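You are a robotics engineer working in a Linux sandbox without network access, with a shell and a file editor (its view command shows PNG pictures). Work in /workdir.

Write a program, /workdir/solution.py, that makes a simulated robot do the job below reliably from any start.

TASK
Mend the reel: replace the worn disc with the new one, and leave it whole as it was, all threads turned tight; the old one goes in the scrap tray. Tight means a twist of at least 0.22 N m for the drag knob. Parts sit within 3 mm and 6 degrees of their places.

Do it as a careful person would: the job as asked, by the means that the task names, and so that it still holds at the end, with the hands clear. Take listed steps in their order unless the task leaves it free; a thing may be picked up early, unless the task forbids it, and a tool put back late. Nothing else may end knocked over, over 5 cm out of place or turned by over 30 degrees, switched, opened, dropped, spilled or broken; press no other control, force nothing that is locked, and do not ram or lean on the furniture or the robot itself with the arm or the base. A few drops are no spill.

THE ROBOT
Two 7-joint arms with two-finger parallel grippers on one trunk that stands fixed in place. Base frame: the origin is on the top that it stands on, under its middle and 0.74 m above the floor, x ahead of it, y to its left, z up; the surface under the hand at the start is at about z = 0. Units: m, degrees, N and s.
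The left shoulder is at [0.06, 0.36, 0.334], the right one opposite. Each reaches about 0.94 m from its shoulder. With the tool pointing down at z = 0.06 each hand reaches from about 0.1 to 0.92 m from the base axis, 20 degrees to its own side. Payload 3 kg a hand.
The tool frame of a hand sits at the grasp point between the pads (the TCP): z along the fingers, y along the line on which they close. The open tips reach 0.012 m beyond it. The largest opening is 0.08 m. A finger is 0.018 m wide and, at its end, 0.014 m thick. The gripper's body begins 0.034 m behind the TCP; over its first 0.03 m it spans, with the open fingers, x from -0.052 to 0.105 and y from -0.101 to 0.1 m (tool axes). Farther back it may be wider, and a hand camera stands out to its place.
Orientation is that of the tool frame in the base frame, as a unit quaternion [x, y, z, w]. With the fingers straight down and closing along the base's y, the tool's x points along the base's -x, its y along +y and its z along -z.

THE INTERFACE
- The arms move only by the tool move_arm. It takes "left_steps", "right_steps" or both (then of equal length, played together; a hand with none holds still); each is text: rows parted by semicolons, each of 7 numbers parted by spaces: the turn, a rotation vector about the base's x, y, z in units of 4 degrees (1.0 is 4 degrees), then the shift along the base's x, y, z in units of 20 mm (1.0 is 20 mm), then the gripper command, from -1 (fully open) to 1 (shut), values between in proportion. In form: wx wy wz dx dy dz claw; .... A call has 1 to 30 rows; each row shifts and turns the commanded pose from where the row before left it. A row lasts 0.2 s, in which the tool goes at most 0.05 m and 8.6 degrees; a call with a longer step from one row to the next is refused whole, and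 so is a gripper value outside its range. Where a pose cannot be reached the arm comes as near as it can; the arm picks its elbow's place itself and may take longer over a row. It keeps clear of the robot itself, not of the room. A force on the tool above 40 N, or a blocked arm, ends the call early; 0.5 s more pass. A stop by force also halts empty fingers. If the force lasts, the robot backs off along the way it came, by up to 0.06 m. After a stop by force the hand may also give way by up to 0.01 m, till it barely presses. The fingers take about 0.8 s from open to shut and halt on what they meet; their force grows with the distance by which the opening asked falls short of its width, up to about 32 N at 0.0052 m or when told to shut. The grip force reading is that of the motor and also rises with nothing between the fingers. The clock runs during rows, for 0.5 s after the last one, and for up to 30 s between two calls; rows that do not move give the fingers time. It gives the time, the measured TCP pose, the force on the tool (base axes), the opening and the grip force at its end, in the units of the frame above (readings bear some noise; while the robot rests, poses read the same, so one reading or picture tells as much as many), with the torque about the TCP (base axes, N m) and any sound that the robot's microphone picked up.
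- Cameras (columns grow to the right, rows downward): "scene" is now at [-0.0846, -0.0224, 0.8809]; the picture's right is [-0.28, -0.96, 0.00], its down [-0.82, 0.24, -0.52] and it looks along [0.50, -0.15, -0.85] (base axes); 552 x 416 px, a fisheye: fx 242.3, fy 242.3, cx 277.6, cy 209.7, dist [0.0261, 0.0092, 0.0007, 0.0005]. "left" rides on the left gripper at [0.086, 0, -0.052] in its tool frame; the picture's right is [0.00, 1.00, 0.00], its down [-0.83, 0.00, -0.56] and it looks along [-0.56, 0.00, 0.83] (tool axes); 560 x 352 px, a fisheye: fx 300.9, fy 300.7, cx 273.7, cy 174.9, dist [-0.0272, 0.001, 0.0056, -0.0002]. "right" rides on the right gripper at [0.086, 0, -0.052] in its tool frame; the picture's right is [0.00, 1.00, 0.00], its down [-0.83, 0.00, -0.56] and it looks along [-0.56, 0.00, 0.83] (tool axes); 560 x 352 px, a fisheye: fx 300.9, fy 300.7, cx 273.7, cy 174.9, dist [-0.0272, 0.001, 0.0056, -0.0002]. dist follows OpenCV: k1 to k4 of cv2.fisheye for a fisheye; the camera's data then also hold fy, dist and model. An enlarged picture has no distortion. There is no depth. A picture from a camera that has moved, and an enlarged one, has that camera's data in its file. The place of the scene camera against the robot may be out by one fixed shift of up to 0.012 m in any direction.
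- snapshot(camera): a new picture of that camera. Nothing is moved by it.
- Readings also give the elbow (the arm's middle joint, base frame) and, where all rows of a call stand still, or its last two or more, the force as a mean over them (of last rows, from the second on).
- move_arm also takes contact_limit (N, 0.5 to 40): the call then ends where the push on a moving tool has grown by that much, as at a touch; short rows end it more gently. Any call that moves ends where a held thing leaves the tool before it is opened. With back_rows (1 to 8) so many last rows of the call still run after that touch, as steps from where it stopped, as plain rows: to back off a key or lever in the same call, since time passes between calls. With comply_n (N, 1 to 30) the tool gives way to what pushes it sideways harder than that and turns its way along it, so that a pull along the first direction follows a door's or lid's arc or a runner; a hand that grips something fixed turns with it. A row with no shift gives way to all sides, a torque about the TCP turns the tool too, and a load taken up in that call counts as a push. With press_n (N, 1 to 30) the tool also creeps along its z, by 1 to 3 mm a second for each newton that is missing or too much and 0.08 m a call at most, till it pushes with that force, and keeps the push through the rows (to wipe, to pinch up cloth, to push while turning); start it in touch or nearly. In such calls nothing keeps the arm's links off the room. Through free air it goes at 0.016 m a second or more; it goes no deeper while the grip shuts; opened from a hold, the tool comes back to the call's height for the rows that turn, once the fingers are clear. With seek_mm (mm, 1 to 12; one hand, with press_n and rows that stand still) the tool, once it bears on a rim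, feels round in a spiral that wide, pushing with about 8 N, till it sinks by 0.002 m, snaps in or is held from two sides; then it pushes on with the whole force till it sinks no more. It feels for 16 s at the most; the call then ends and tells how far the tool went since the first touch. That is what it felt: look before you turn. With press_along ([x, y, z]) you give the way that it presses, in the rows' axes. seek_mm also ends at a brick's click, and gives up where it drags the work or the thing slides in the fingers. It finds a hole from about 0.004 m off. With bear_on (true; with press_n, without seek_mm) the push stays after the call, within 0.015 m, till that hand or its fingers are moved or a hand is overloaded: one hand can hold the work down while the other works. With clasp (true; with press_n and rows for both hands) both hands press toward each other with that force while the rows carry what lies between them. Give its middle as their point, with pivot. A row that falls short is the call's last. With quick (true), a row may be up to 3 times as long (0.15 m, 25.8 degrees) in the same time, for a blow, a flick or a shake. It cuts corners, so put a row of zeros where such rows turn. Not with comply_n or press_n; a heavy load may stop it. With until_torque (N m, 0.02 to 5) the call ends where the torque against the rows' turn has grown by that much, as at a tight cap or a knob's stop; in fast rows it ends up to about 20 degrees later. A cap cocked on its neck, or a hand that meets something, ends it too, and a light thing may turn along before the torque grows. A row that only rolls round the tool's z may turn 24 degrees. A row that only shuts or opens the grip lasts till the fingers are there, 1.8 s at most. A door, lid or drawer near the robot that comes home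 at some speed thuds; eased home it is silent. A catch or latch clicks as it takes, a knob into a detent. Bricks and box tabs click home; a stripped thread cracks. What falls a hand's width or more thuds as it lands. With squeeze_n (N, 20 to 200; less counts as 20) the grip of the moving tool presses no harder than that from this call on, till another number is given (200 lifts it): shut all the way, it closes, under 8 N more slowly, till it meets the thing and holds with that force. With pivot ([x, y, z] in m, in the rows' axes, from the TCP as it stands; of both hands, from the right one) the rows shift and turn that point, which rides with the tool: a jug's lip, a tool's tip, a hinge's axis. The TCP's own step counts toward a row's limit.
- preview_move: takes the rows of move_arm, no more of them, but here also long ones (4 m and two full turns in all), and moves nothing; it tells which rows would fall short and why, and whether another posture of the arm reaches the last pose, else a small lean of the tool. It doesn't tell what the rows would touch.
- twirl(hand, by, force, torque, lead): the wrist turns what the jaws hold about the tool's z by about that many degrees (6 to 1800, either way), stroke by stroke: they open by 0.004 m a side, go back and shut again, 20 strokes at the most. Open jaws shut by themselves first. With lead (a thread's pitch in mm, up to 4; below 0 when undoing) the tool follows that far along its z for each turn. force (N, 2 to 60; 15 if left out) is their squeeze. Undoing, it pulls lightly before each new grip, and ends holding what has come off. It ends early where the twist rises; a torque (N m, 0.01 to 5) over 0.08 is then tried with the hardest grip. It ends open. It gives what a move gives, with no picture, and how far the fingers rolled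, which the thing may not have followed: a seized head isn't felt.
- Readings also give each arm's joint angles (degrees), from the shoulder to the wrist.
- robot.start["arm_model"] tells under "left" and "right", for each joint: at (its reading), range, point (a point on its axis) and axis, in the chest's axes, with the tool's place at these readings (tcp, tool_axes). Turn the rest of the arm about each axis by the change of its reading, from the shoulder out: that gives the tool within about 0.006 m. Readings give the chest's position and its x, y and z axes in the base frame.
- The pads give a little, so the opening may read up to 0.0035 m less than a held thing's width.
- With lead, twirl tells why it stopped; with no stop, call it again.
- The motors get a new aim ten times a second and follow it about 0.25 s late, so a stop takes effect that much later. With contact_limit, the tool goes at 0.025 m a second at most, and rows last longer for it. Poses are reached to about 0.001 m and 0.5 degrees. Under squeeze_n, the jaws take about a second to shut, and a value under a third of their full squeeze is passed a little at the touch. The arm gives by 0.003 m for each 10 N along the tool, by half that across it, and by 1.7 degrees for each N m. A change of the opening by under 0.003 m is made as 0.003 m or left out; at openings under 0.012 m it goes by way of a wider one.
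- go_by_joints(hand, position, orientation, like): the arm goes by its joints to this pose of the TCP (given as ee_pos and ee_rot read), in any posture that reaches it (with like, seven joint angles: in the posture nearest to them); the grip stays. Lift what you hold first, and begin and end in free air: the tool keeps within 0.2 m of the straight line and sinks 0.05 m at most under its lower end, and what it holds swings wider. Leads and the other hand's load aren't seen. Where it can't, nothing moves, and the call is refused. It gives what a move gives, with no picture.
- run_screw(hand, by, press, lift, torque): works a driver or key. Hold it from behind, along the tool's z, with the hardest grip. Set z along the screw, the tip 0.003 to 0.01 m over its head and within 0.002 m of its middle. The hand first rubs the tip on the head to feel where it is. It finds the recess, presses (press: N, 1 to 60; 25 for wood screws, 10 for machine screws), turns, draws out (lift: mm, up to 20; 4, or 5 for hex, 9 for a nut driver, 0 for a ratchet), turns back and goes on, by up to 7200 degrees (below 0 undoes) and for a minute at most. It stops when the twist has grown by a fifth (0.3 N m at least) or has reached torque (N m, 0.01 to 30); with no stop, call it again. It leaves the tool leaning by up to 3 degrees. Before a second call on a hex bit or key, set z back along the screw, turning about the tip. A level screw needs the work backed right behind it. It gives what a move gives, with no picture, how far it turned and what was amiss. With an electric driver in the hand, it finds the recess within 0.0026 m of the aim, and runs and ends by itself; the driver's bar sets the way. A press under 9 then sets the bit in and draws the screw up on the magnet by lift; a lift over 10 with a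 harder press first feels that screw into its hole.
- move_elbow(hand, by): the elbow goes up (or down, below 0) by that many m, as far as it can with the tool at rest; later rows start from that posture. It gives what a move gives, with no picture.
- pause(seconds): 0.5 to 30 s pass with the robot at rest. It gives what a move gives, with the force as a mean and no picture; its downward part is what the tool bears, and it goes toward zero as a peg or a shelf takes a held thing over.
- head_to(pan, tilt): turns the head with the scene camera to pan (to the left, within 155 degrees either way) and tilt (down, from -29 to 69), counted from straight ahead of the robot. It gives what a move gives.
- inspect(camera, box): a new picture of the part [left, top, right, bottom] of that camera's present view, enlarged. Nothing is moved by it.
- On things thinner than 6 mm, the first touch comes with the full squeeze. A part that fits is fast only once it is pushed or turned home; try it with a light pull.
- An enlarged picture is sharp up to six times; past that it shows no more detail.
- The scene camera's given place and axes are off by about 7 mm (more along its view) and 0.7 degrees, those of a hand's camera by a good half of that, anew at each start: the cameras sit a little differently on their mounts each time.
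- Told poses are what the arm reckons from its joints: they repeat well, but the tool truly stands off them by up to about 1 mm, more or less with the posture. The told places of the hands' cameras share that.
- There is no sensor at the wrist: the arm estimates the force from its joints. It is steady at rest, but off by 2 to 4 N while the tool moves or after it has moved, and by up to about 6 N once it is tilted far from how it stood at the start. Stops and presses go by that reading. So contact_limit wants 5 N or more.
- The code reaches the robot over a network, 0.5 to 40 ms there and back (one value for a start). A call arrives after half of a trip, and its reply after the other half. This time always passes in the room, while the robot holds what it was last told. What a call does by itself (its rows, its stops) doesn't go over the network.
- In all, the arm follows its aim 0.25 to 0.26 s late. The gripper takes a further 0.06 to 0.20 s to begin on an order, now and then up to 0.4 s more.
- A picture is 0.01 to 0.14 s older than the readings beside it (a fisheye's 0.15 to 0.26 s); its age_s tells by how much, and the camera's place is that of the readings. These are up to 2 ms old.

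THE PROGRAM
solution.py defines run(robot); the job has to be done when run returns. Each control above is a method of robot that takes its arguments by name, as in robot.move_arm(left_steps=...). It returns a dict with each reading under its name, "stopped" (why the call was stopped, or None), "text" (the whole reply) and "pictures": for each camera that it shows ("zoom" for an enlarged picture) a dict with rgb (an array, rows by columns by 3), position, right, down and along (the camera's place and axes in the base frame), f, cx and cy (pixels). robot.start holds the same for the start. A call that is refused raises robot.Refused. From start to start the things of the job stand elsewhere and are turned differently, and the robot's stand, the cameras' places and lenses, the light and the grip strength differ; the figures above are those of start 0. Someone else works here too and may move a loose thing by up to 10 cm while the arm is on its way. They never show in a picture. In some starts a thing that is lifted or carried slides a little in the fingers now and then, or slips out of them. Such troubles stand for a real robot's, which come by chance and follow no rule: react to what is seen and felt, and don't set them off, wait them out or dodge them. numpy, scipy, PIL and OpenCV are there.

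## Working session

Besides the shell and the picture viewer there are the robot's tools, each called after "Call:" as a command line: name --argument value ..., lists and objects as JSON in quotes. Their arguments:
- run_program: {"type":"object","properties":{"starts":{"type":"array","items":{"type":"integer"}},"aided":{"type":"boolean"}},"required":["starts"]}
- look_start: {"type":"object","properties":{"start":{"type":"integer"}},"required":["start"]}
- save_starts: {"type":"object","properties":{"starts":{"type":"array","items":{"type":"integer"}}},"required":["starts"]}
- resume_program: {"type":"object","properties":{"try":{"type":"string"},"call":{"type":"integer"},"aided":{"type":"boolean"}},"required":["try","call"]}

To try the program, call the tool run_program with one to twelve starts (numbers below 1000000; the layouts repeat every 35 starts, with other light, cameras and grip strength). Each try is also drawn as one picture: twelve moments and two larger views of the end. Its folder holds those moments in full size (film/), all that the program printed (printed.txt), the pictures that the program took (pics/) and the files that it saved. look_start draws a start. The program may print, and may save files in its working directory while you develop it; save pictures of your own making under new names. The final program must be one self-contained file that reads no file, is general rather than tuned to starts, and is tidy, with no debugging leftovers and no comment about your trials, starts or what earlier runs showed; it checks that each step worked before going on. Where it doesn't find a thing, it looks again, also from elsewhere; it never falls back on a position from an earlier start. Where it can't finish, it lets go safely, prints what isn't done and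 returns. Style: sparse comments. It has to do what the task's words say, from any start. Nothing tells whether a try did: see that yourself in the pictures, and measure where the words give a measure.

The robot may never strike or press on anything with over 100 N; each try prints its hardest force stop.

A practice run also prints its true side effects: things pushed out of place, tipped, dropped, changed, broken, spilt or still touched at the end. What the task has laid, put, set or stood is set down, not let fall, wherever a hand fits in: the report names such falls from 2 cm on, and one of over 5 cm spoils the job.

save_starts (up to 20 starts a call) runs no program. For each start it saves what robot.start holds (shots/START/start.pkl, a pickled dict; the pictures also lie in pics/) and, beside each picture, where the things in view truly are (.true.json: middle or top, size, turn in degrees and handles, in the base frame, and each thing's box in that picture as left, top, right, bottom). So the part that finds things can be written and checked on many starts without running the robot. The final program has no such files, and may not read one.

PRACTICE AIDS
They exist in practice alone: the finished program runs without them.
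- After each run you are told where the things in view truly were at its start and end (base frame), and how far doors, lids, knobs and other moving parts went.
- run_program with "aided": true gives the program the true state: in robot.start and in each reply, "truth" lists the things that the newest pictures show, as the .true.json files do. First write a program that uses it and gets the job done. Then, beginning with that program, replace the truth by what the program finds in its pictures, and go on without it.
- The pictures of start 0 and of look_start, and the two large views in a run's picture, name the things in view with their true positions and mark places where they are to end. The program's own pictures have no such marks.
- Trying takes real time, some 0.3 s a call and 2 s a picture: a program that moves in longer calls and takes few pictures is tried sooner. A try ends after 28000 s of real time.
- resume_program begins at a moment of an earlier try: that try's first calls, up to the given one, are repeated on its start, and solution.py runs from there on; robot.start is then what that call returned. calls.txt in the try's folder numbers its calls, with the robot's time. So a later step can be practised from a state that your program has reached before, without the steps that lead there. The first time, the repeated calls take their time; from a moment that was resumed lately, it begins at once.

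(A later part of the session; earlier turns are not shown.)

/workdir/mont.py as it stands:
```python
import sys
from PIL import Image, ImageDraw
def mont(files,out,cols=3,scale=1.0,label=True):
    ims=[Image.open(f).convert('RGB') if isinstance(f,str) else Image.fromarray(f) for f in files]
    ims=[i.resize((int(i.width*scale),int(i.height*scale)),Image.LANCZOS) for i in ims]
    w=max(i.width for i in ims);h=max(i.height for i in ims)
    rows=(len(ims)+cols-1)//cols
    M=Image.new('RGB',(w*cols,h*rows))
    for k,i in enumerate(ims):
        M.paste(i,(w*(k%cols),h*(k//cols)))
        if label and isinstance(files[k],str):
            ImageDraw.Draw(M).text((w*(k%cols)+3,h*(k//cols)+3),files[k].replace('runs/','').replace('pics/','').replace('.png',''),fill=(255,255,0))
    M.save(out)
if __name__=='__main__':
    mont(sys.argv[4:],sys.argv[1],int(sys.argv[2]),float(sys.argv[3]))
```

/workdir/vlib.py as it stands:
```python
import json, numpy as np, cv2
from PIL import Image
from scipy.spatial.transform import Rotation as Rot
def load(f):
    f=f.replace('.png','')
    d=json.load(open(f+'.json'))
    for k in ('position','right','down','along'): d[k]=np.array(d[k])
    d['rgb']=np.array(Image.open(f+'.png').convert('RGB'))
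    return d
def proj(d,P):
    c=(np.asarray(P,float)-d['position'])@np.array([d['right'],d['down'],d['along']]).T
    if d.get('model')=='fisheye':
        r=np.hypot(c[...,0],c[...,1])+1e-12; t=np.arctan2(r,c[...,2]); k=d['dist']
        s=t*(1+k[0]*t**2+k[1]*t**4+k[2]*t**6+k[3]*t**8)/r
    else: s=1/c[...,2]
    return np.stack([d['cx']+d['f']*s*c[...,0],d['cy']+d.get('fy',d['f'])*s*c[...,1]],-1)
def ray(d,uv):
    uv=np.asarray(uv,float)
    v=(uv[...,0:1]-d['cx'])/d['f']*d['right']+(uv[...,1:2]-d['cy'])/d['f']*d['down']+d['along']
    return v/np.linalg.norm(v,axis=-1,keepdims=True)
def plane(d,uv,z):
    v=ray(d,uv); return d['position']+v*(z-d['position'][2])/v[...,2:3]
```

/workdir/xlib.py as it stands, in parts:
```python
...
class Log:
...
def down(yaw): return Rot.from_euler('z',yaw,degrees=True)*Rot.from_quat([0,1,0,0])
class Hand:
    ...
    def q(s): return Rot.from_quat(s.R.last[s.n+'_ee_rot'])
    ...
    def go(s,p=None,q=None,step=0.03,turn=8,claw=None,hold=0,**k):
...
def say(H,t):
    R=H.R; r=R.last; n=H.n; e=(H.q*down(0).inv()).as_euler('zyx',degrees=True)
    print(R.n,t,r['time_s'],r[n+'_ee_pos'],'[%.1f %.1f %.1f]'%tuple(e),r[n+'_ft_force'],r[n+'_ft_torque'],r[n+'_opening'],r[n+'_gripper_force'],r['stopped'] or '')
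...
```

View /workdir/tmp/m.png

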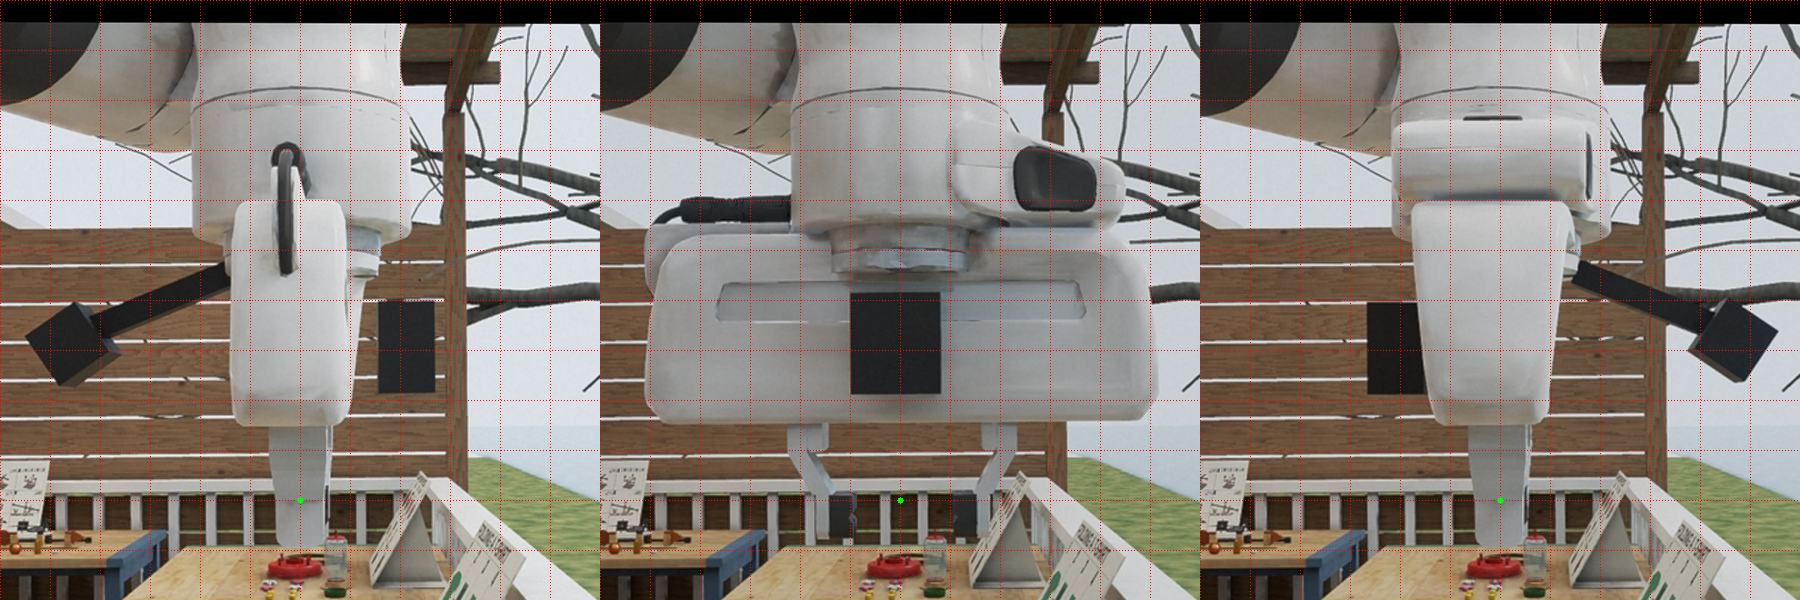

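```bash
cd /workdir; cat >> vlib.py <<'E'
from scipy.optimize import least_squares
def fixed(d,m):
    A=np.array([d['right'],d['down'],d['along']]).T
    B=A@Rot.from_rotvec(m[3:6]).as_matrix()
    return dict(d,position=d['position']+A@m[:3],right=B[:,0],down=B[:,1],along=B[:,2])
def ortho(d,c,z,half,res):
    n=int(round(half/res)); a=np.arange(-n,n+1)*res
    X,Y=np.meshgrid(c[0]+a,c[1]-a)
    uv=proj(d,np.stack([X,Y,X*0+z],-1)).astype(np.float32)
    return cv2.remap(d['rgb'],uv[...,0],uv[...,1],cv2.INTER_LINEAR),X,Y
def dots(d,c,z):
    res=0.00025
    im,X,Y=ortho(d,c,z,0.056,res); f=cv2.GaussianBlur(im.astype(np.float32),(0,0),1)
    y=(np.minimum(f[...,0],f[...,1])-f[...,2])/(f.max(-1)+15)
    m=((y>0.2)&(f[...,1]>0.82*f[...,0])).astype(np.uint8)
    n,l,st,ce=cv2.connectedComponentsWithStats(m)
    out=[]
    for i in range(1,n):
        r=np.sqrt(st[i,4]/np.pi)*res
        if 0.0045<r<0.0075:
            P=np.stack([X[l==i],Y[l==i]],1); e=np.sqrt(np.linalg.eigvalsh(np.cov(P.T)))*2
            if e[0]>0.96*r and e[1]<1.04*r: out.append((proj(d,[*P.mean(0),z]),P.mean(0),r))
    return out
E
python3 - <<'E'
from vlib import *
obs=[]
for f,c,dz in [(f'runs/005_start6/pics/{i}_zoom',(0.27,-0.05),0) for i in (137,150,152,158,161,174,176,181,200,202)]+[(f'runs/003_start6/pics/0{i}_zoom',(0.27,-0.05),0) for i in (13,18,22)]:
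    d=load(f); D=dots(d,c,0.062); print(f,len(D),np.round([x[2]*1000 for x in D],2))
    for uv,p,r in D:
        k=round((np.degrees(np.arctan2(p[1]-c[1],p[0]-c[0]))-18)/36)
        obs.append((d,uv,k))
def res(x):
    o=[]
    for d,uv,k in obs:
        a=x[9]+k*np.pi/5
        o+=list(plane(fixed(d,x),uv,x[8])[:2]-[x[6]+x[10]*np.cos(a),x[7]+x[10]*np.sin(a)])
    return np.r_[np.array(o)/0.0002,x[:3]/0.003,x[3:6]/0.006]
s=least_squares(res,[0,0,0,0,0,0,0.27,-0.05,0.062,0.314,0.036],x_scale=0.001)
np.set_printoptions(suppress=True,precision=3)
print(s.x*1000,np.sqrt(np.diag(np.linalg.inv(s.jac.T@s.jac)))*1000,np.std(s.fun[:-6])*0.2)
np.save('tmp/cal6.npy',s.x)
E
python3 mont.py tmp/m.png 2 1.7 runs/005_start6/pics/22[357]_zoom.png runs/005_start6/pics/181_zoom.png
```

```text
runs/005_start6/pics/137_zoom 6 [6.18 6.26 6.25 6.29 6.06 6.23]
runs/005_start6/pics/150_zoom 7 [6.2  6.33 6.23 6.33 6.26 6.35 6.26]
runs/005_start6/pics/152_zoom 4 [6.18 6.21 6.23 6.15]
runs/005_start6/pics/158_zoom 5 [6.56 6.32 6.47 6.41 6.53]
runs/005_start6/pics/161_zoom 6 [6.2  6.27 6.25 6.32 6.25 6.07]
runs/005_start6/pics/174_zoom 4 [6.19 6.23 6.24 6.15]
runs/005_start6/pics/176_zoom 8 [6.21 6.35 6.27 6.35 6.38 6.31 6.07 6.27]
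runs/005_start6/pics/181_zoom 4 [6.33 6.65 6.42 6.54]
runs/005_start6/pics/200_zoom 10 [6.2  6.25 6.15 6.26 6.14 6.25 6.11 6.22 6.12 6.17]
runs/005_start6/pics/202_zoom 9 [6.44 6.41 6.41 6.33 6.36 6.35 6.4  6.33 6.35]
runs/003_start6/pics/013_zoom 4 [6.23 6.29 6.29 6.21]
runs/003_start6/pics/018_zoom 6 [6.22 6.34 6.24 6.34 6.3  6.35]
runs/003_start6/pics/022_zoom 4 [6.36 6.4  6.41 6.35]
[  1.59   -0.487   2.104  -4.052  -1.853   0.213 270.247 -49.807  64.865
 312.069  34.032] [0.516 1.557 2.239 1.544 3.352 4.793 0.033 0.033 2.701 5.835 0.085] 0.11493676976611394
```

View /workdir/tmp/m.png

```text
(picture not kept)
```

```bash
cd /workdir; cat >> vlib.py <<'E'
def tri(views):
    A=np.zeros((3,3));b=np.zeros(3)
    for d,uv in views:
        v=ray(d,uv);M=np.eye(3)-np.outer(v,v);A+=M;b+=M@d['position']
    return np.linalg.solve(A,b)
E
python3 - <<'E'
from vlib import *
np.set_printoptions(suppress=True,precision=1)
x=np.load('tmp/cal6.npy')
g=lambda i:fixed(load(f'runs/005_start6/pics/{i}_zoom'),x)
a,b,c=g(223),g(225),g(227)
o=np.array([x[6],x[7],0])
def T(n,*v): print(n,(tri([(d,(np.array(uv)+.5)/1.7-.5) for d,uv in v])-o)*1000)
T('tip',(a,(459,586)),(b,(461,592)),(c,(459,587)))
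T('wire',(a,(467,609)),(c,(462,76)))
T('brass near',(b,(855,222)),(c,(602,616)))
T('brass far',(b,(775,507)),(c,(333,615)))
T('green',(b,(781,395)),(c,(466,608)))
T('screw',(b,(693,547)),(c,(196,515)))
T('screw',(b,(237,546)),(a,(741,514)))
def circ(n,d,pts,z0):
    pts=(np.array(pts)+.5)/1.7-.5
    s=least_squares(lambda q:np.linalg.norm(plane(d,pts,q[0])[:,:2]-o[:2],axis=1)-q[1],[z0,0.03]); print(n,'z,r',s.x*1000,s.fun*1000)
circ('rim out',b,[(470,47),(194,290),(470,531)],0.03)
circ('rim in',b,[(470,62),(210,290),(470,522)],0.03)
circ('disc',b,[(470,222),(343,330),(595,330),(410,428),(530,428)],0.038)
circ('disc',c,[(465,222),(339,330),(593,330),(410,428),(520,428)],0.038)
print((plane(b,(np.array([[830,182],[892,182],[811,264],[870,264],[764,357],[806,357],[754,432],[793,432]]))/1.7,0.063)-o)*1000)
print('plate',(plane(c,np.array([[162,542],[777,542]])/1.7,0.021)-o)*1000,(plane(b,np.array([[204,570],[730,570]])/1.7,0.021)-o)*1000)
print('post',plane(a,np.array([[350,783],[245,825],[468,830]])/1.7,0.001)*1000)
from mont import mont
ims=[]
for i,cc,z,h in [(145,(.301,.1),0.0245,.03),(169,(.3,.159),0.0125,.03),(195,(.324,.281),0.0105,.03),(218,(.45,.351),0.0415,.03),(225,(.242,-.196),0.0115,.03),(195,(.324,.281),0.0275,.06)]:
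    im,X,Y=ortho(g(i),cc,z,h,h/300)
    for k in range(0,600,50): im[k,::4]=(255,0,0); im[::4,k]=(255,0,0)
    ims.append(im)
mont(ims,'tmp/m.png',3)
E
```

```text
tip [  0.3  -0.1 107.9]
wire [-56.7   0.2  60.2]
brass near [68.1 32.4 51.8]
brass far [ 67.4 -32.1  51.8]
green [60.6 -0.3 56.3]
screw [ 62.5 -72.4  21.1]
screw [-62.2 -72.3  21.3]
rim out z,r [32.2 56.7] [ 0.  -0.1  0. ]
rim in z,r [31.8 53.9] [ 0.3 -0.4  0.2]
disc z,r [36.  26.2] [-0.2 -1.   1.3 -0.8  0.6]
disc z,r [37.9 25.9] [-0.4  0.2  0.7 -0.2 -0.3]
[[57.2 43.  63. ]
 [66.9 43.1 63. ]
 [57.4 29.3 63. ]
 [67.1 29.4 63. ]
 [53.2 11.7 63. ]
 [60.6 11.7 63. ]
 [54.5 -4.4 63. ]
 [61.8 -4.4 63. ]]
plate [[ 72.4 -83.5  21. ]
 [ 72.9  84.6  21. ]] [[-72.7 -81.6  21. ]
 [ 74.3 -81.4  21. ]]
post [[ 48.6  -1.5   1. ]
 [ 17.5  45.1   1. ]
 [ 14.8 -47.9   1. ]]
```

View /workdir/tmp/m.png

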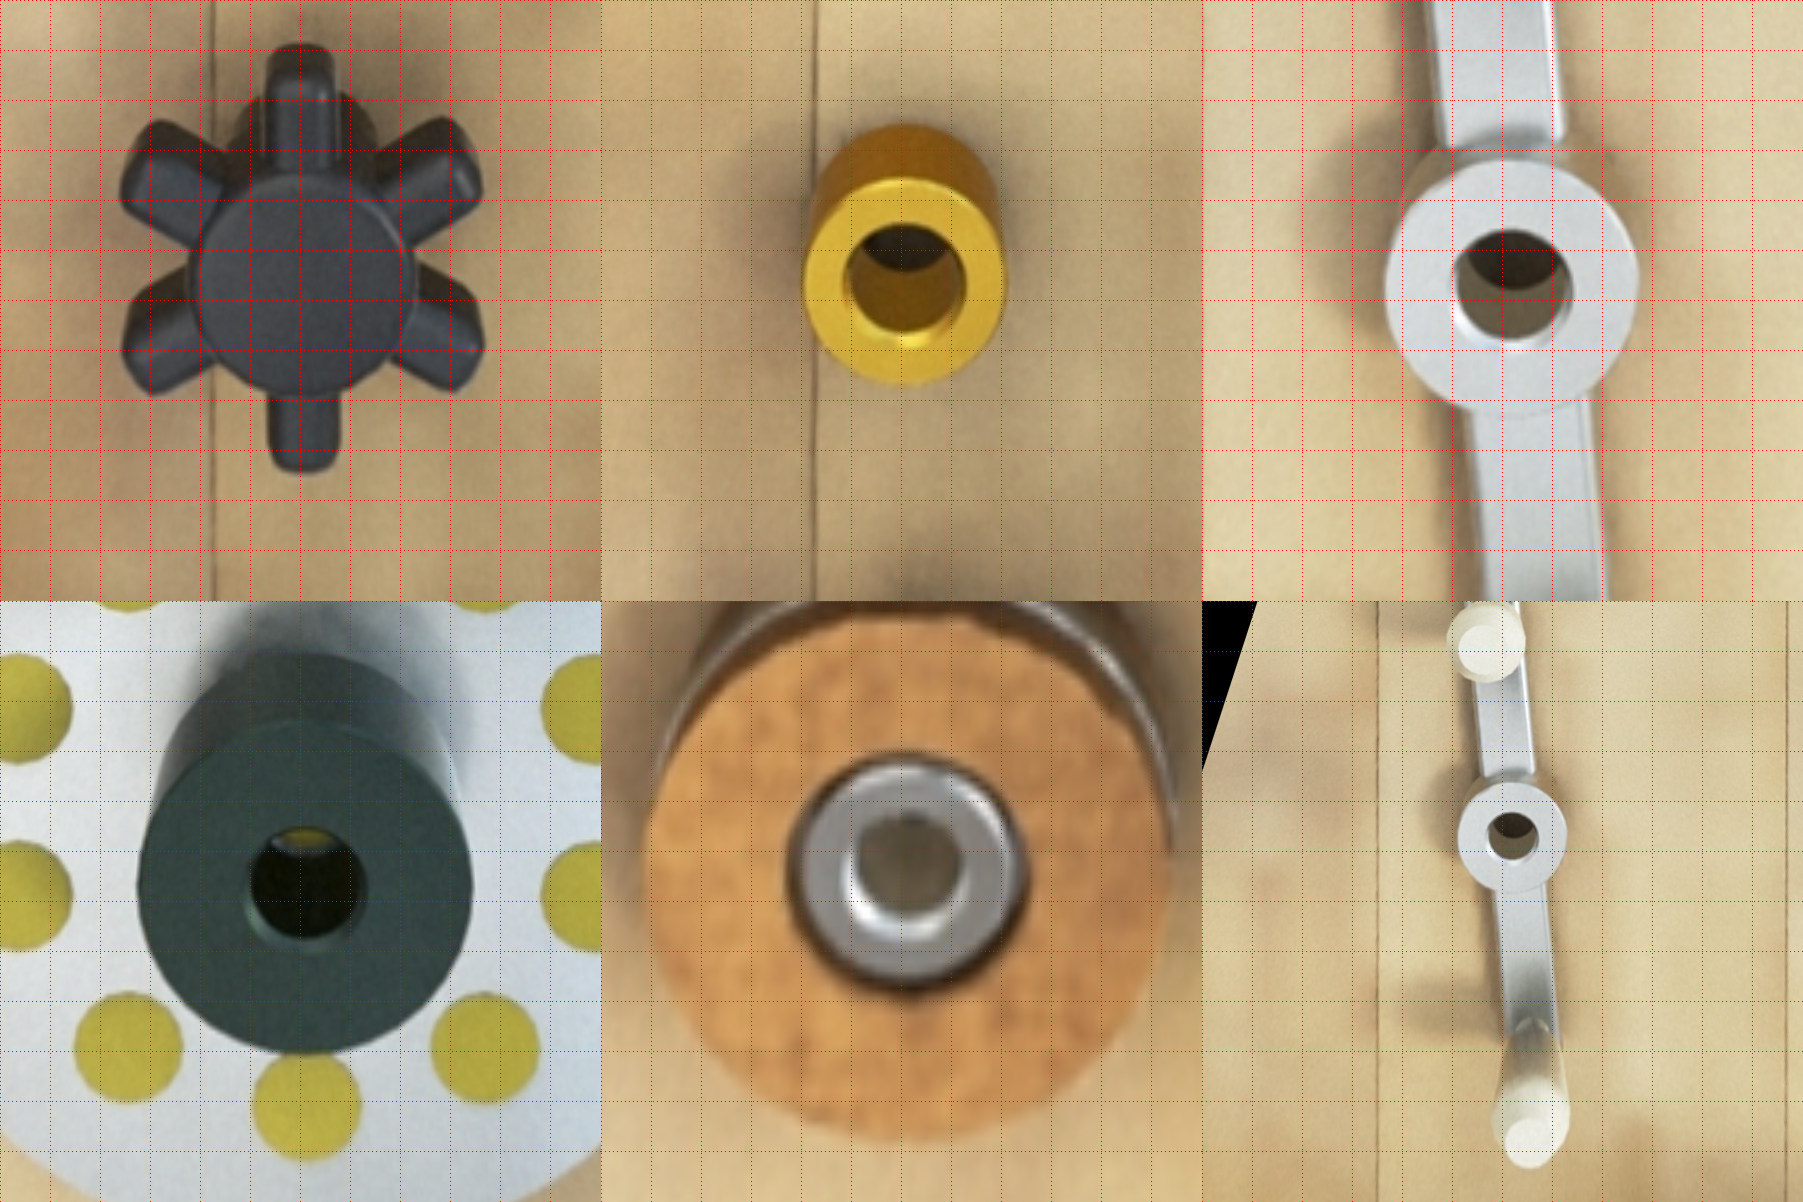

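```bash
cd /workdir
python3 - <<'E'
from vlib import *
import pickle
from mont import mont
ims=[]
for s in (0,4,11,17,18,19):
    d=pickle.load(open(f'shots/{s}/start.pkl','rb'))['pictures']['scene']
    im,X,Y=ortho(d,(0.25,-0.1),0,0.8,0.8/280)
    im=np.ascontiguousarray(np.rot90(im))
    px=lambda x,y:(int(280-(y+0.1)/0.8*280),int(280-(x-0.25)/0.8*280))
    for r in (0.35,0.76): cv2.circle(im,px(0.06,0.36),int(r/0.8*280),(255,0,0),1)
    cv2.circle(im,px(0.06,-0.36),int(0.3/0.8*280),(0,0,255),1)
    for x in np.arange(-0.4,1,0.2):
        for y in np.arange(-0.8,0.7,0.2): cv2.circle(im,px(x,y),2,(0,0,0),-1)
    ims.append(im)
mont(ims,'tmp/m.png',3)
E
```

```text
(no output)
```

View /workdir/tmp/m.png

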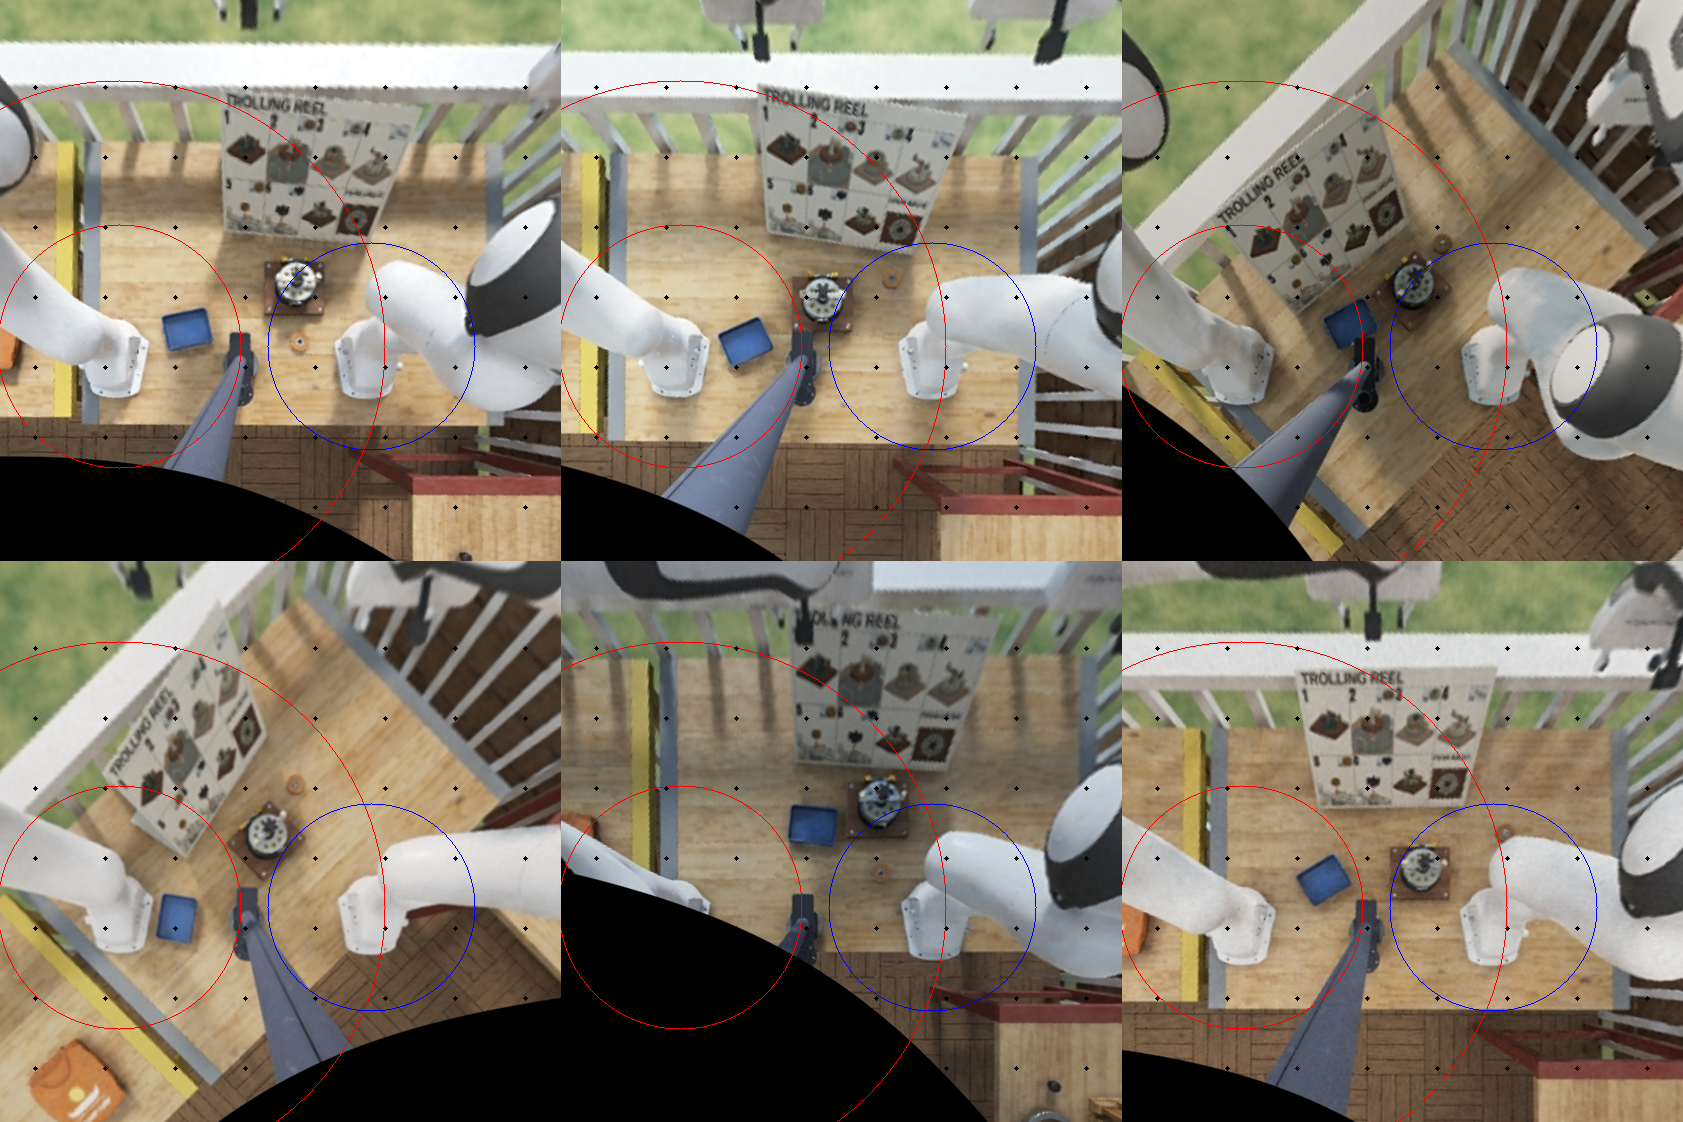

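```bash
cd /workdir; python3 - <<'E'
import json
out={}
for s in range(20):
    T={}
    for c in ['scene','left','right']:
        for o in json.load(open(f'shots/{s}/pics/000_{c}.true.json'))['things']: T.setdefault(o['name'],o)
    out[s]={k:[*T[n].get('centre',T[n].get('top'))[:2],T[n]['yaw']] for k,n in dict(reel='line spool',disc='new disc',tray='scrap',leaf='leaflet').items()}
json.dump(out,open('layouts.json','w'))
E
cat xlib.py > solution.py; echo "LAY=$(cat layouts.json)" >> solution.py; cat >> solution.py <<'E'
def att(yaw,tilt): return down(yaw)*Rot.from_euler('y',tilt,degrees=True)
def run(robot):
    R=Log(robot); L=Hand(R,'left'); H=Hand(R,'right')
    def pv(h,pts):
        rows=[]
        for a,b in zip(pts,pts[1:]):
            a=np.array(a,float);b=np.array(b,float)
            S=np.linspace(a,b,5)
            for u,v in zip(S,S[1:]):
                rows.append([*((att(*v[3:])*att(*u[3:]).inv()).as_rotvec(degrees=True)/4),*((v-u)[:3]/0.02),0])
        return robot.preview_move(**{h+'_steps':'; '.join(' '.join(f'{v:.4f}' for v in r) for r in rows)})['text']
    H.go([0.25,-0.6,0.45]); say(H,'park')
    L.go(L.p+[0,0,0.05]); L.go([0.25,-0.08,0.35]); L.go([0.25,-0.08,0.2],down(-90)); print(R.last['left_joint angles'])
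    out=[]; t=time.time()
    for s in '17 10 4 16 0 8 11 1'.split():
        p=LAY[s]['tray'][:2]
        for tilt in (0,40):
            for yaw in range(-270,90,30):
                out.append(('left','tray',s,tilt,yaw,pv('left',[(0.25,-0.08,0.2,-90,0),(0.25,-0.03,0.2,yaw,tilt),(*p,0.2,yaw,tilt),(*p,0.02,yaw,tilt)])))
    for s in '0 7 18 9 19 2'.split():
        p=LAY[s]['disc'][:2]
        for tilt in (0,40):
            for yaw in range(-270,90,30):
                out.append(('left','disc',s,tilt,yaw,pv('left',[(0.25,-0.08,0.2,-90,0),(0.25,-0.1,0.2,yaw,tilt),(*p,0.2,yaw,tilt),(*p,0.015,yaw,tilt)])))
    print(time.time()-t)
    L.go([0.3,0,0.4]); L.go([0.4,0.45,0.45],down(0))
    H.go([0.4,-0.3,0.4]); H.go([0.28,-0.05,0.35]); H.go([0.28,-0.05,0.2],down(90)); print(R.last['right_joint angles'])
    for s in '17 10 4 16 0 8 11 1'.split():
        p=LAY[s]['tray'][:2]
        for tilt in (0,40):
            for yaw in range(-60,300,30):
                out.append(('right','tray',s,tilt,yaw,pv('right',[(0.28,-0.05,0.2,90,0),(0.25,0.05,0.2,yaw,tilt),(*p,0.2,yaw,tilt),(*p,0.02,yaw,tilt)])))
    for s in '0 7 18 9 19 2'.split():
        p=LAY[s]['disc'][:2]
        for tilt in (0,40):
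            for yaw in range(-60,300,30):
                out.append(('right','disc',s,tilt,yaw,pv('right',[(0.28,-0.05,0.2,90,0),(0.3,-0.1,0.2,yaw,tilt),(*p,0.15,yaw,tilt),(*p,0.015,yaw,tilt)])))
    json.dump(out,open('out.json','w'))
E
```

```text
(no output)
```

Call:
run_program --starts '[6]' --aided true

```text
start 6: the program ran to its end; ended at 31 s after 681 calls; force stops 0; side effects: none; picture: runs/007_start6/film.png
truly, at the start (base frame, m): new disc middle [0.242, -0.196, 0.005], turned 130.0 degrees; line spool middle [0.27, -0.05, 0.058], turned -90.0 degrees; reel crank middle [0.27, -0.05, 0.091], turned -90.0 degrees; brass collar middle [0.27, -0.05, 0.092], turned -90.0 degrees; drag knob middle [0.27, -0.05, 0.109], turned -90.0 degrees; scrap top [0.129, 0.121, 0.004], turned -128.0 degrees; leaflet middle [0.508, -0.026, 0.133], turned -98.0 degrees
truly, at the end (base frame, m): new disc middle [0.242, -0.196, 0.005], turned 130.0 degrees; line spool middle [0.27, -0.05, 0.058], turned -90.0 degrees; reel crank middle [0.27, -0.05, 0.091], turned -90.0 degrees; brass collar middle [0.27, -0.05, 0.092], turned -90.0 degrees; drag knob middle [0.27, -0.05, 0.109], turned -90.0 degrees; scrap top [0.129, 0.121, 0.004], turned -128.0 degrees; leaflet middle [0.508, -0.026, 0.133], turned -98.0 degrees; scrap tray middle [0.129, 0.121, 0.011], turned -128.0 degrees
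1 park 3.1 [0.2499, -0.6006, 0.4503] [-0.1 -0.1 -0.1] [-0.1, 0.5, -0.3] [0.07, 0.04, 0.12] 0.0799 0.1 
[44.1, 0.1, 22.5, 140.1, 0.0, 40.0, -23.3]
84.00653576850891
[31.4, -17.4, 24.7, 158.1, 12.3, 38.5, -44.9]
```

```bash
cd /workdir; cat > sv.py <<'E'
import json,re,collections,sys
o=json.load(open(sys.argv[1]+'/out.json'))
G=collections.OrderedDict(); why=collections.Counter()
for h,k,s,t,y,txt in o:
    m=re.search(r'\(row (\d+): ([^;]*);',txt)
    if m:
        w=m.group(2); why[re.sub(r'\d','#',w)]+=1
        c=m.group(1)+('j'+''.join(re.findall(r'\d',w.split('at its')[0])) if 'joint' in w else 'B' if 'body' in w else 'O' if 'other' in w else '?')+('*' if 'another posture' in txt else '')
    else: c='ok'; why[txt]+=1
    G.setdefault((h,k,s,t),[]).append(c)
for k,v in G.items(): print('%-5s %s %2s %2d'%k,' '.join('%-6s'%c for c in v))
print(why)
E
python3 sv.py runs/007_start6
```

```text
left  tray 17  0 7B*    7j247  7j24   7j24   7j24   7j24   7j24   7j24   7j24   7j24   7j24   7j24* 
left  tray 17 40 7j45   7B     6j4    8j14   6B     7B*    11B    ok     10j24  8B     7j4    6j4   
left  tray 10  0 7B*    8j24*  8j24   8j24   8j24*  8j24   8j24   8j24   8j24   8j24   8j24*  8j24* 
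left  tray 10 40 7j45   7B     6j4    9j14   7B*    8B     11B    ok     ok     8j4    7j4    6j4   
left  tray  4  0 7B*    8j47*  8j24*  8j24   8j24*  8j24*  8j24   8j24*  8j24*  8j24   8j24*  8j24* 
left  tray  4 40 7j45   7B     6j4    8B     7B*    8B     ok     ok     ok     9j24   7j4    6j4   
left  tray 16  0 7B*    8j47*  8j24*  8j24   8j24*  8j24*  8j24   8j24   8j24*  8j24   8j24*  8j24* 
left  tray 16 40 7j45   7B     6j4    7B     7B*    9B     ok     ok     ok     10B    7j4    6j4   
left  tray  0  0 8B*    8j47*  8j24*  8j24*  8j24*  8j24*  8j24   8j24*  8j24*  8j24*  8j24*  8j24* 
left  tray  0 40 8B     7B     6j4    7B*    ok     11B    ok     ok     ok     ok     8j4    7j4   
left  tray  8  0 ok     12B    ok     ok     ok     ok     ok     12B    ok     ok     12B    12B*  
left  tray  8 40 9B     12B    7j4    8B     8B     12B    10B    12B    ok     ok     ok     8j4*  
left  tray 11  0 ok     ok     ok     ok     ok     ok     ok     ok     ok     ok     ok     12B*  
left  tray 11 40 9B*    12B    8B     8B     10B    12B    12B    ok     ok     ok     ok     8j4*  
left  tray  1  0 ok     ok     ok     ok     ok     ok     ok     ok     ok     ok     ok     ok    
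left  tray  1 40 ok     ok     ok     ok     ok     ok     ok     ok     ok     ok     ok     ok    
left  disc  0  0 8O     7O*    7O     7O     8O*    8O*    8O*    8O*    7O*    7O     8O*    7B    
left  disc  0 40 ok     9B     8B*    7B     5O     5O     6O     7O     8O     10B    ok     ok    
left  disc  7  0 7O     6O     6O     6O     7O     7O     7O     7O     6O     7O     7O     7B    
left  disc  7 40 7O*    7O*    7B     6O     5O     5O     6O     6O     7O     8O     7O     7O*   
left  disc 18  0 8O     7O     7O     8O     8O*    8O*    8O*    7O     7O     8O     8O     8O    
left  disc 18 40 ok     ok     7O     7O     5O     5O     7O     8O     10B    ok     ok     ok    
left  disc  9  0 8?     8?     8?     8?     8?     8?     8?     8?     8?     8?     8?     6O    
left  disc  9 40 ok     ok     7O     6O     5O     5O     7?     6?     7?     8?     12?    ok    
left  disc 19  0 ok     ok     ok     ok     ok     ok     ok     ok     ok     ok     ok     6O    
left  disc 19 40 ok     ok     7O     6O     5O     5O     7?     7?     7?     8?     ok     ok    
left  disc  2  0 ok     ok     ok     ok     ok     ok     ok     ok     ok     ok     ok     ok    
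left  disc  2 40 ok     ok     ok     ok     ok     12?    8?     7?     8?     8?     ok     ok    
right tray 17  0 7B     8O     7O     7O     8O*    8O*    8O     7O     7O     7O     7O     8O    
right tray 17 40 8O*    10B    8O     7O     7O     6O     5O     6O     6B     7B*    7B*    7B    
right tray 10  0 7B     8B     7O     7O*    8B*    ok     8B*    8O     7O     7O*    8O     8B    
right tray 10 40 ok     ok     10B    8O     7O     6O     5O     6O     6B     7B*    8B     8B    
right tray  4  0 7B*    10B*   8O     7O*    ok     ok     ok     8O*    8O     8O*    8O*    11B   
right tray  4 40 ok     ok     10B    8O     7O     7O     5O     6O     7B     8B*    8B     8B*   
right tray 16  0 7B     ok     8O     7O*    ok     ok     ok     8O*    8O     8O*    8O*    11B   
right tray 16 40 ok     ok     10B    8O     7O     7O     5O     6O     7B     8B*    9B     8B*   
right tray  0  0 8B*    ok     8O*    8O*    ok     ok     ok     ok     8O*    8O*    8O*    11B   
right tray  0 40 ok     ok     ok     10B    8O     7O     6O     6O     7B     ok     11B    10j6* 
right tray  8  0 8B     11B*   ok     11B    ok     ok     11B    ok     ok     ok     ok     ok    
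right tray  8 40 12B    ok     ok     ok     ok     8O*    6O     7B     8B     8B     9B     10B   
right tray 11  0 10B*   ok     ok     12B    ok     ok     ok     ok     ok     ok     ok     ok    
right tray 11 40 ok     ok     ok     ok     ok     ok     7O     7B     8B     10B    11B    12B   
right tray  1  0 ok     ok     ok     ok     ok     ok     ok     ok     ok     ok     ok     ok    
right tray  1 40 ok     ok     ok     ok     ok     ok     ok     ok     ok     ok     ok     ok    
right disc  0  0 7j24*  7j24   7j24   7j24*  7j24   7j24   7j24*  7j24   7j24   7j24*  6B*    6B*   
right disc  0 40 6j4    7j4    8j4    ok     ok     ok     8B     ok     5j4    6B     6j45   6B    
right disc  7  0 6j24   6j24   6j24   6j24   6j24   6j24   6j24   6j24   6j24   6j24   6B     6B    
right disc  7 40 6j4    7j4    8j24   8B     ok     ok     ok     7B     5j24   6B     6j45   6B    
right disc 18  0 7j4    7j4    7j24   7j24   7j24   7j24   7j24   7j24   7j24   7j247* 6B*    6B*   
right disc 18 40 6j4    8j4    ok     ok     ok     ok     ok     7B     5j4    6B     6B     6B    
right disc  9  0 7B*    7B*    7B*    7B*    7B*    7B*    7B*    7B*    7j47*  6B*    6B*    6B*   
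right disc  9 40 ok     ok     ok     ok     ok     8B*    7B*    6B     5j4    6j45*  6B*    7j56* 
right disc 19  0 7B*    7B*    7B*    7B*    7B*    7B*    7B*    7B*    7B*    6B*    6B*    6B*   
right disc 19 40 ok     ok     ok     ok     ok     8B*    7B*    6B     5j4    6j45   6B*    7j56* 
right disc  2  0 ok     ok     ok     ok     ok     ok     ok     ok     ok     ok     ok     ok    
right disc  2 40 ok     ok     ok     ok     ok     ok     ok     ok     ok     ok     ok     8j56* 
Counter({'every row is in reach': 229, "the arm would meet the robot's body": 155, 'the arm would meet the other arm': 129, 'joint #, # at its end (# is at the shoulder)': 99, 'joint # at its end (# is at the shoulder)': 33, 'the arm is stretched': 25, 'joint #, #, # at its end (# is at the shoulder)': 2})
```

```bash
cd /workdir; mkdir -p src; cat > src/kin.py <<'E'
def rotation(vectors):
    v = np.asarray(vectors, float)
    return Rotation.from_rotvec(v.reshape(-1, 3)).as_matrix().reshape(v.shape + (3,))


def attitude(yaw, lean):
    """Tool axes. Yaw is the heading of the tool's x; lean raises the camera's side."""
    yaw, lean = np.radians(yaw), np.radians(lean)
    c, s, cl, sl = np.cos(yaw), np.sin(yaw), np.cos(lean), np.sin(lean)
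    x = np.stack([c * cl, s * cl, sl + 0 * c], -1)
    z = np.stack([c * sl, s * sl, -cl + 0 * c], -1)
    return np.stack([x, np.cross(z, x), z], -1)


class Chain:
    """Kinematics of one arm, for many postures at once."""

    def __init__(self, model, chest):
        self.at = np.radians(model["at"])
        self.low, self.high = np.radians(model["range"]).T
        self.point = np.array(model["point"]) + chest
        self.axis = np.array(model["axis"])
        self.tcp = np.array(model["tcp"]) + chest
        self.tool = np.array(model["tool_axes"]).T

    def forward(self, q):
        turns = rotation((q - self.at)[..., None] * self.axis)
        frame, point = np.eye(3), np.broadcast_to(self.point[0], q.shape[:-1] + (3,))
        points, axes = [], []
        for i, link in enumerate(np.diff([*self.point, self.tcp], axis=0)):
            frame = frame @ turns[..., i, :, :]
            points.append(point)
            axes.append(frame @ self.axis[i])
            point = point + frame @ link
        return np.stack(points, -2), np.stack(axes, -2), point, frame @ self.tool

    def follow(self, q, paths):
        """Postures along paths of poses, and by how much each path is missed."""
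        q = np.tile(q, (len(paths), 1))
        postures, miss = [], np.zeros(len(paths))
        for poses in paths.transpose(1, 0, 2):
            aim = attitude(poses[:, 3], poses[:, 4])
            for _ in range(4):
                points, axes, tcp, tool = self.forward(q)
                twist = np.cross(tool, aim, axis=1).sum(2) / 2
                error = np.concatenate([poses[:, :3] - tcp, 0.3 * twist], 1)
                jac = np.concatenate([np.cross(axes, tcp[:, None] - points), 0.3 * axes], 2)
                for _ in range(2):
                    gram = jac.transpose(0, 2, 1) @ jac + 1e-4 * np.eye(6)
                    step = (jac @ np.linalg.solve(gram, error[..., None]))[..., 0]
                    jac[((q <= self.low) & (step < 0)) | ((q >= self.high) & (step > 0))] = 0
                q = np.clip(q + np.clip(step, -0.5, 0.5), self.low, self.high)
            postures.append(q)
            miss = np.maximum(miss, np.linalg.norm(error, axis=1))
        return np.stack(postures, 1), miss
E
cat > t_kin.py <<'E'
import numpy as np, pickle, json, re, time
from scipy.spatial.transform import Rotation
exec(open('src/kin.py').read())
st=pickle.load(open('shots/6/start.pkl','rb'))
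C={h:Chain(st['arm_model'][h],np.array(st['chest position'])) for h in ('left','right')}
np.set_printoptions(suppress=True,precision=3,linewidth=160)
if __name__=='__main__':
    # replay logged moves
    for run in ('005_start6',):
        prev=None
        for m in re.finditer(r'left_ee_pos: (\[.*?\]).*?left_ee_rot: (\[.*?\]).*?left_joint angles: (\[.*?\])',open(f'runs/{run}/log.txt').read()):
            p,r,q=map(eval,m.groups()); M=Rotation.from_quat(r).as_matrix(); pose=np.array([*p,np.degrees(np.arctan2(M[1,0],M[0,0])),0])
            if prev is not None:
                pose[3]=prev[0][3]+(pose[3]-prev[0][3]+180)%360-180
                if np.linalg.norm(pose[:3]-prev[0][:3])>0.1:
                    Q,miss=C['left'].follow(np.radians(prev[1]),np.linspace(prev[0],pose,12)[None])
                    print(pose,np.round(np.degrees(Q[0,-1])-q),miss,np.round((C['left'].forward(np.radians(q))[2]-p)*1000,1))
            prev=(pose,q)
    for h in C:
        P,A,t,T=C[h].forward(C[h].at); print(h,A[4],P[4]-P[3],A[5],np.cross(T[:,2],P[6]-P[5]))
E
python3 t_kin.py | head -40; python3 - <<'E'
from vlib import *
import pickle
from mont import mont
L=json.load(open('layouts.json')); ims=[]
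for s in (0,11,17,8):
    d=pickle.load(open(f'shots/{s}/start.pkl','rb'))['pictures']['scene']
    x,y,a=L[str(s)]['leaf']; a=np.radians(a+90); f=np.array([np.cos(a),np.sin(a),0]); l=np.array([-f[1],f[0],0]); c=np.array([x,y,0])
    im=cv2.resize(d['rgb'],None,fx=3,fy=3,interpolation=cv2.INTER_CUBIC)
    P=[c+f*u+l*v+[0,0,z] for u,z in ((-.0965,0),(0.04,.265),(.0965,0)) for v in (-.21,.21)]+[[*L[str(s)]['reel'][:2],.12],[*L[str(s)]['disc'][:2],.01]]
    uv=proj(d,P)*3+1
    for u in uv: cv2.circle(im,tuple(int(v) for v in u),3,(255,0,0),-1)
    m=uv[:6].mean(0).astype(int); ims.append(im[m[1]-230:m[1]+230,m[0]-230:m[0]+230].copy())
mont(ims,'tmp/m.png',4)
E
```

```text
[ 0.3    0.101  0.19  90.162  0.   ] [-3. -0.  3. -0.  2.  0. -1.] [0.] [ 0.2 -0.1 -0. ]
[ 0.299  0.099  0.032 90.     0.   ] [ 0.  0.  0.  0.  2. -0. -2.] [0.] [0.4 0.5 0.1]
[ 0.271 -0.051  0.19  90.     0.   ] [ 1. -0. -1.  0.  0. -0. -0.] [0.] [ 0.1  0.4 -0.3]
[ 0.3    0.161  0.19  89.838  0.   ] [ 0.  0. -0. -0. -0.  0.  0.] [0.] [-0.  -0.4  0.5]
[ 0.3    0.159  0.02  89.838  0.   ] [ 0. -0.  0. -0.  1.  0. -0.] [0.] [-0.1  0.4 -0.2]
[ 0.299  0.159  0.19  89.838  0.   ] [ 0.  0. -0. -0. -0.  0. -0.] [0.] [ 0.1 -0.   0.2]
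[ 0.27  -0.05   0.191 89.838  0.   ] [ 0.  0. -0.  0.  0. -0. -0.] [0.] [0.3 0.3 0.1]
[ 0.329  0.28   0.19  89.838  0.   ] [-3.  2.  5.  0.  4. -2. -3.] [0.004] [0.3 0.2 0.2]
[ 0.33   0.279  0.085 89.837  0.   ] [ 0. -0. -0. -0.  0.  0.  0.] [0.] [-0.6  0.8 -0.2]
[ 0.33   0.28   0.189 89.838  0.   ] [-1.  0.  1.  0.  1. -1. -0.] [0.] [ 0.1  0.2 -0.1]
[ 0.271 -0.049  0.191 89.838  0.   ] [ 4. -0. -4.  0. -0. -0.  0.] [0.] [0.1 0.3 0.2]
[ 0.27  -0.051  0.19  89.999  0.   ] [ 3.  0. -3. -0.  0.  1. -0.] [0.] [-0.1  0.3  0.2]
[ 0.45   0.35   0.19  89.999  0.   ] [-2.  2.  2.  0.  2. -1. -1.] [0.] [ 0.3 -0.   0.3]
[ 0.45   0.35   0.047 89.999  0.   ] [ 2.  1. -2.  0.  2. -0. -1.] [0.] [-0.2 -0.3 -0. ]
[ 0.27  -0.049  0.191 90.163  0.   ] [ 5. -0. -5.  0.  0. -0. -0.] [0.] [0.1 0.  0.1]
left [-0.779  0.399  0.483] [ 0.336 -0.17  -0.113] [0.456 0.89  0.001] [-0.04  -0.078 -0.   ]
right [ 0.915  0.038 -0.401] [ 0.385  0.016 -0.079] [-0.043  0.999 -0.002] [ 0.004 -0.088  0.   ]
```

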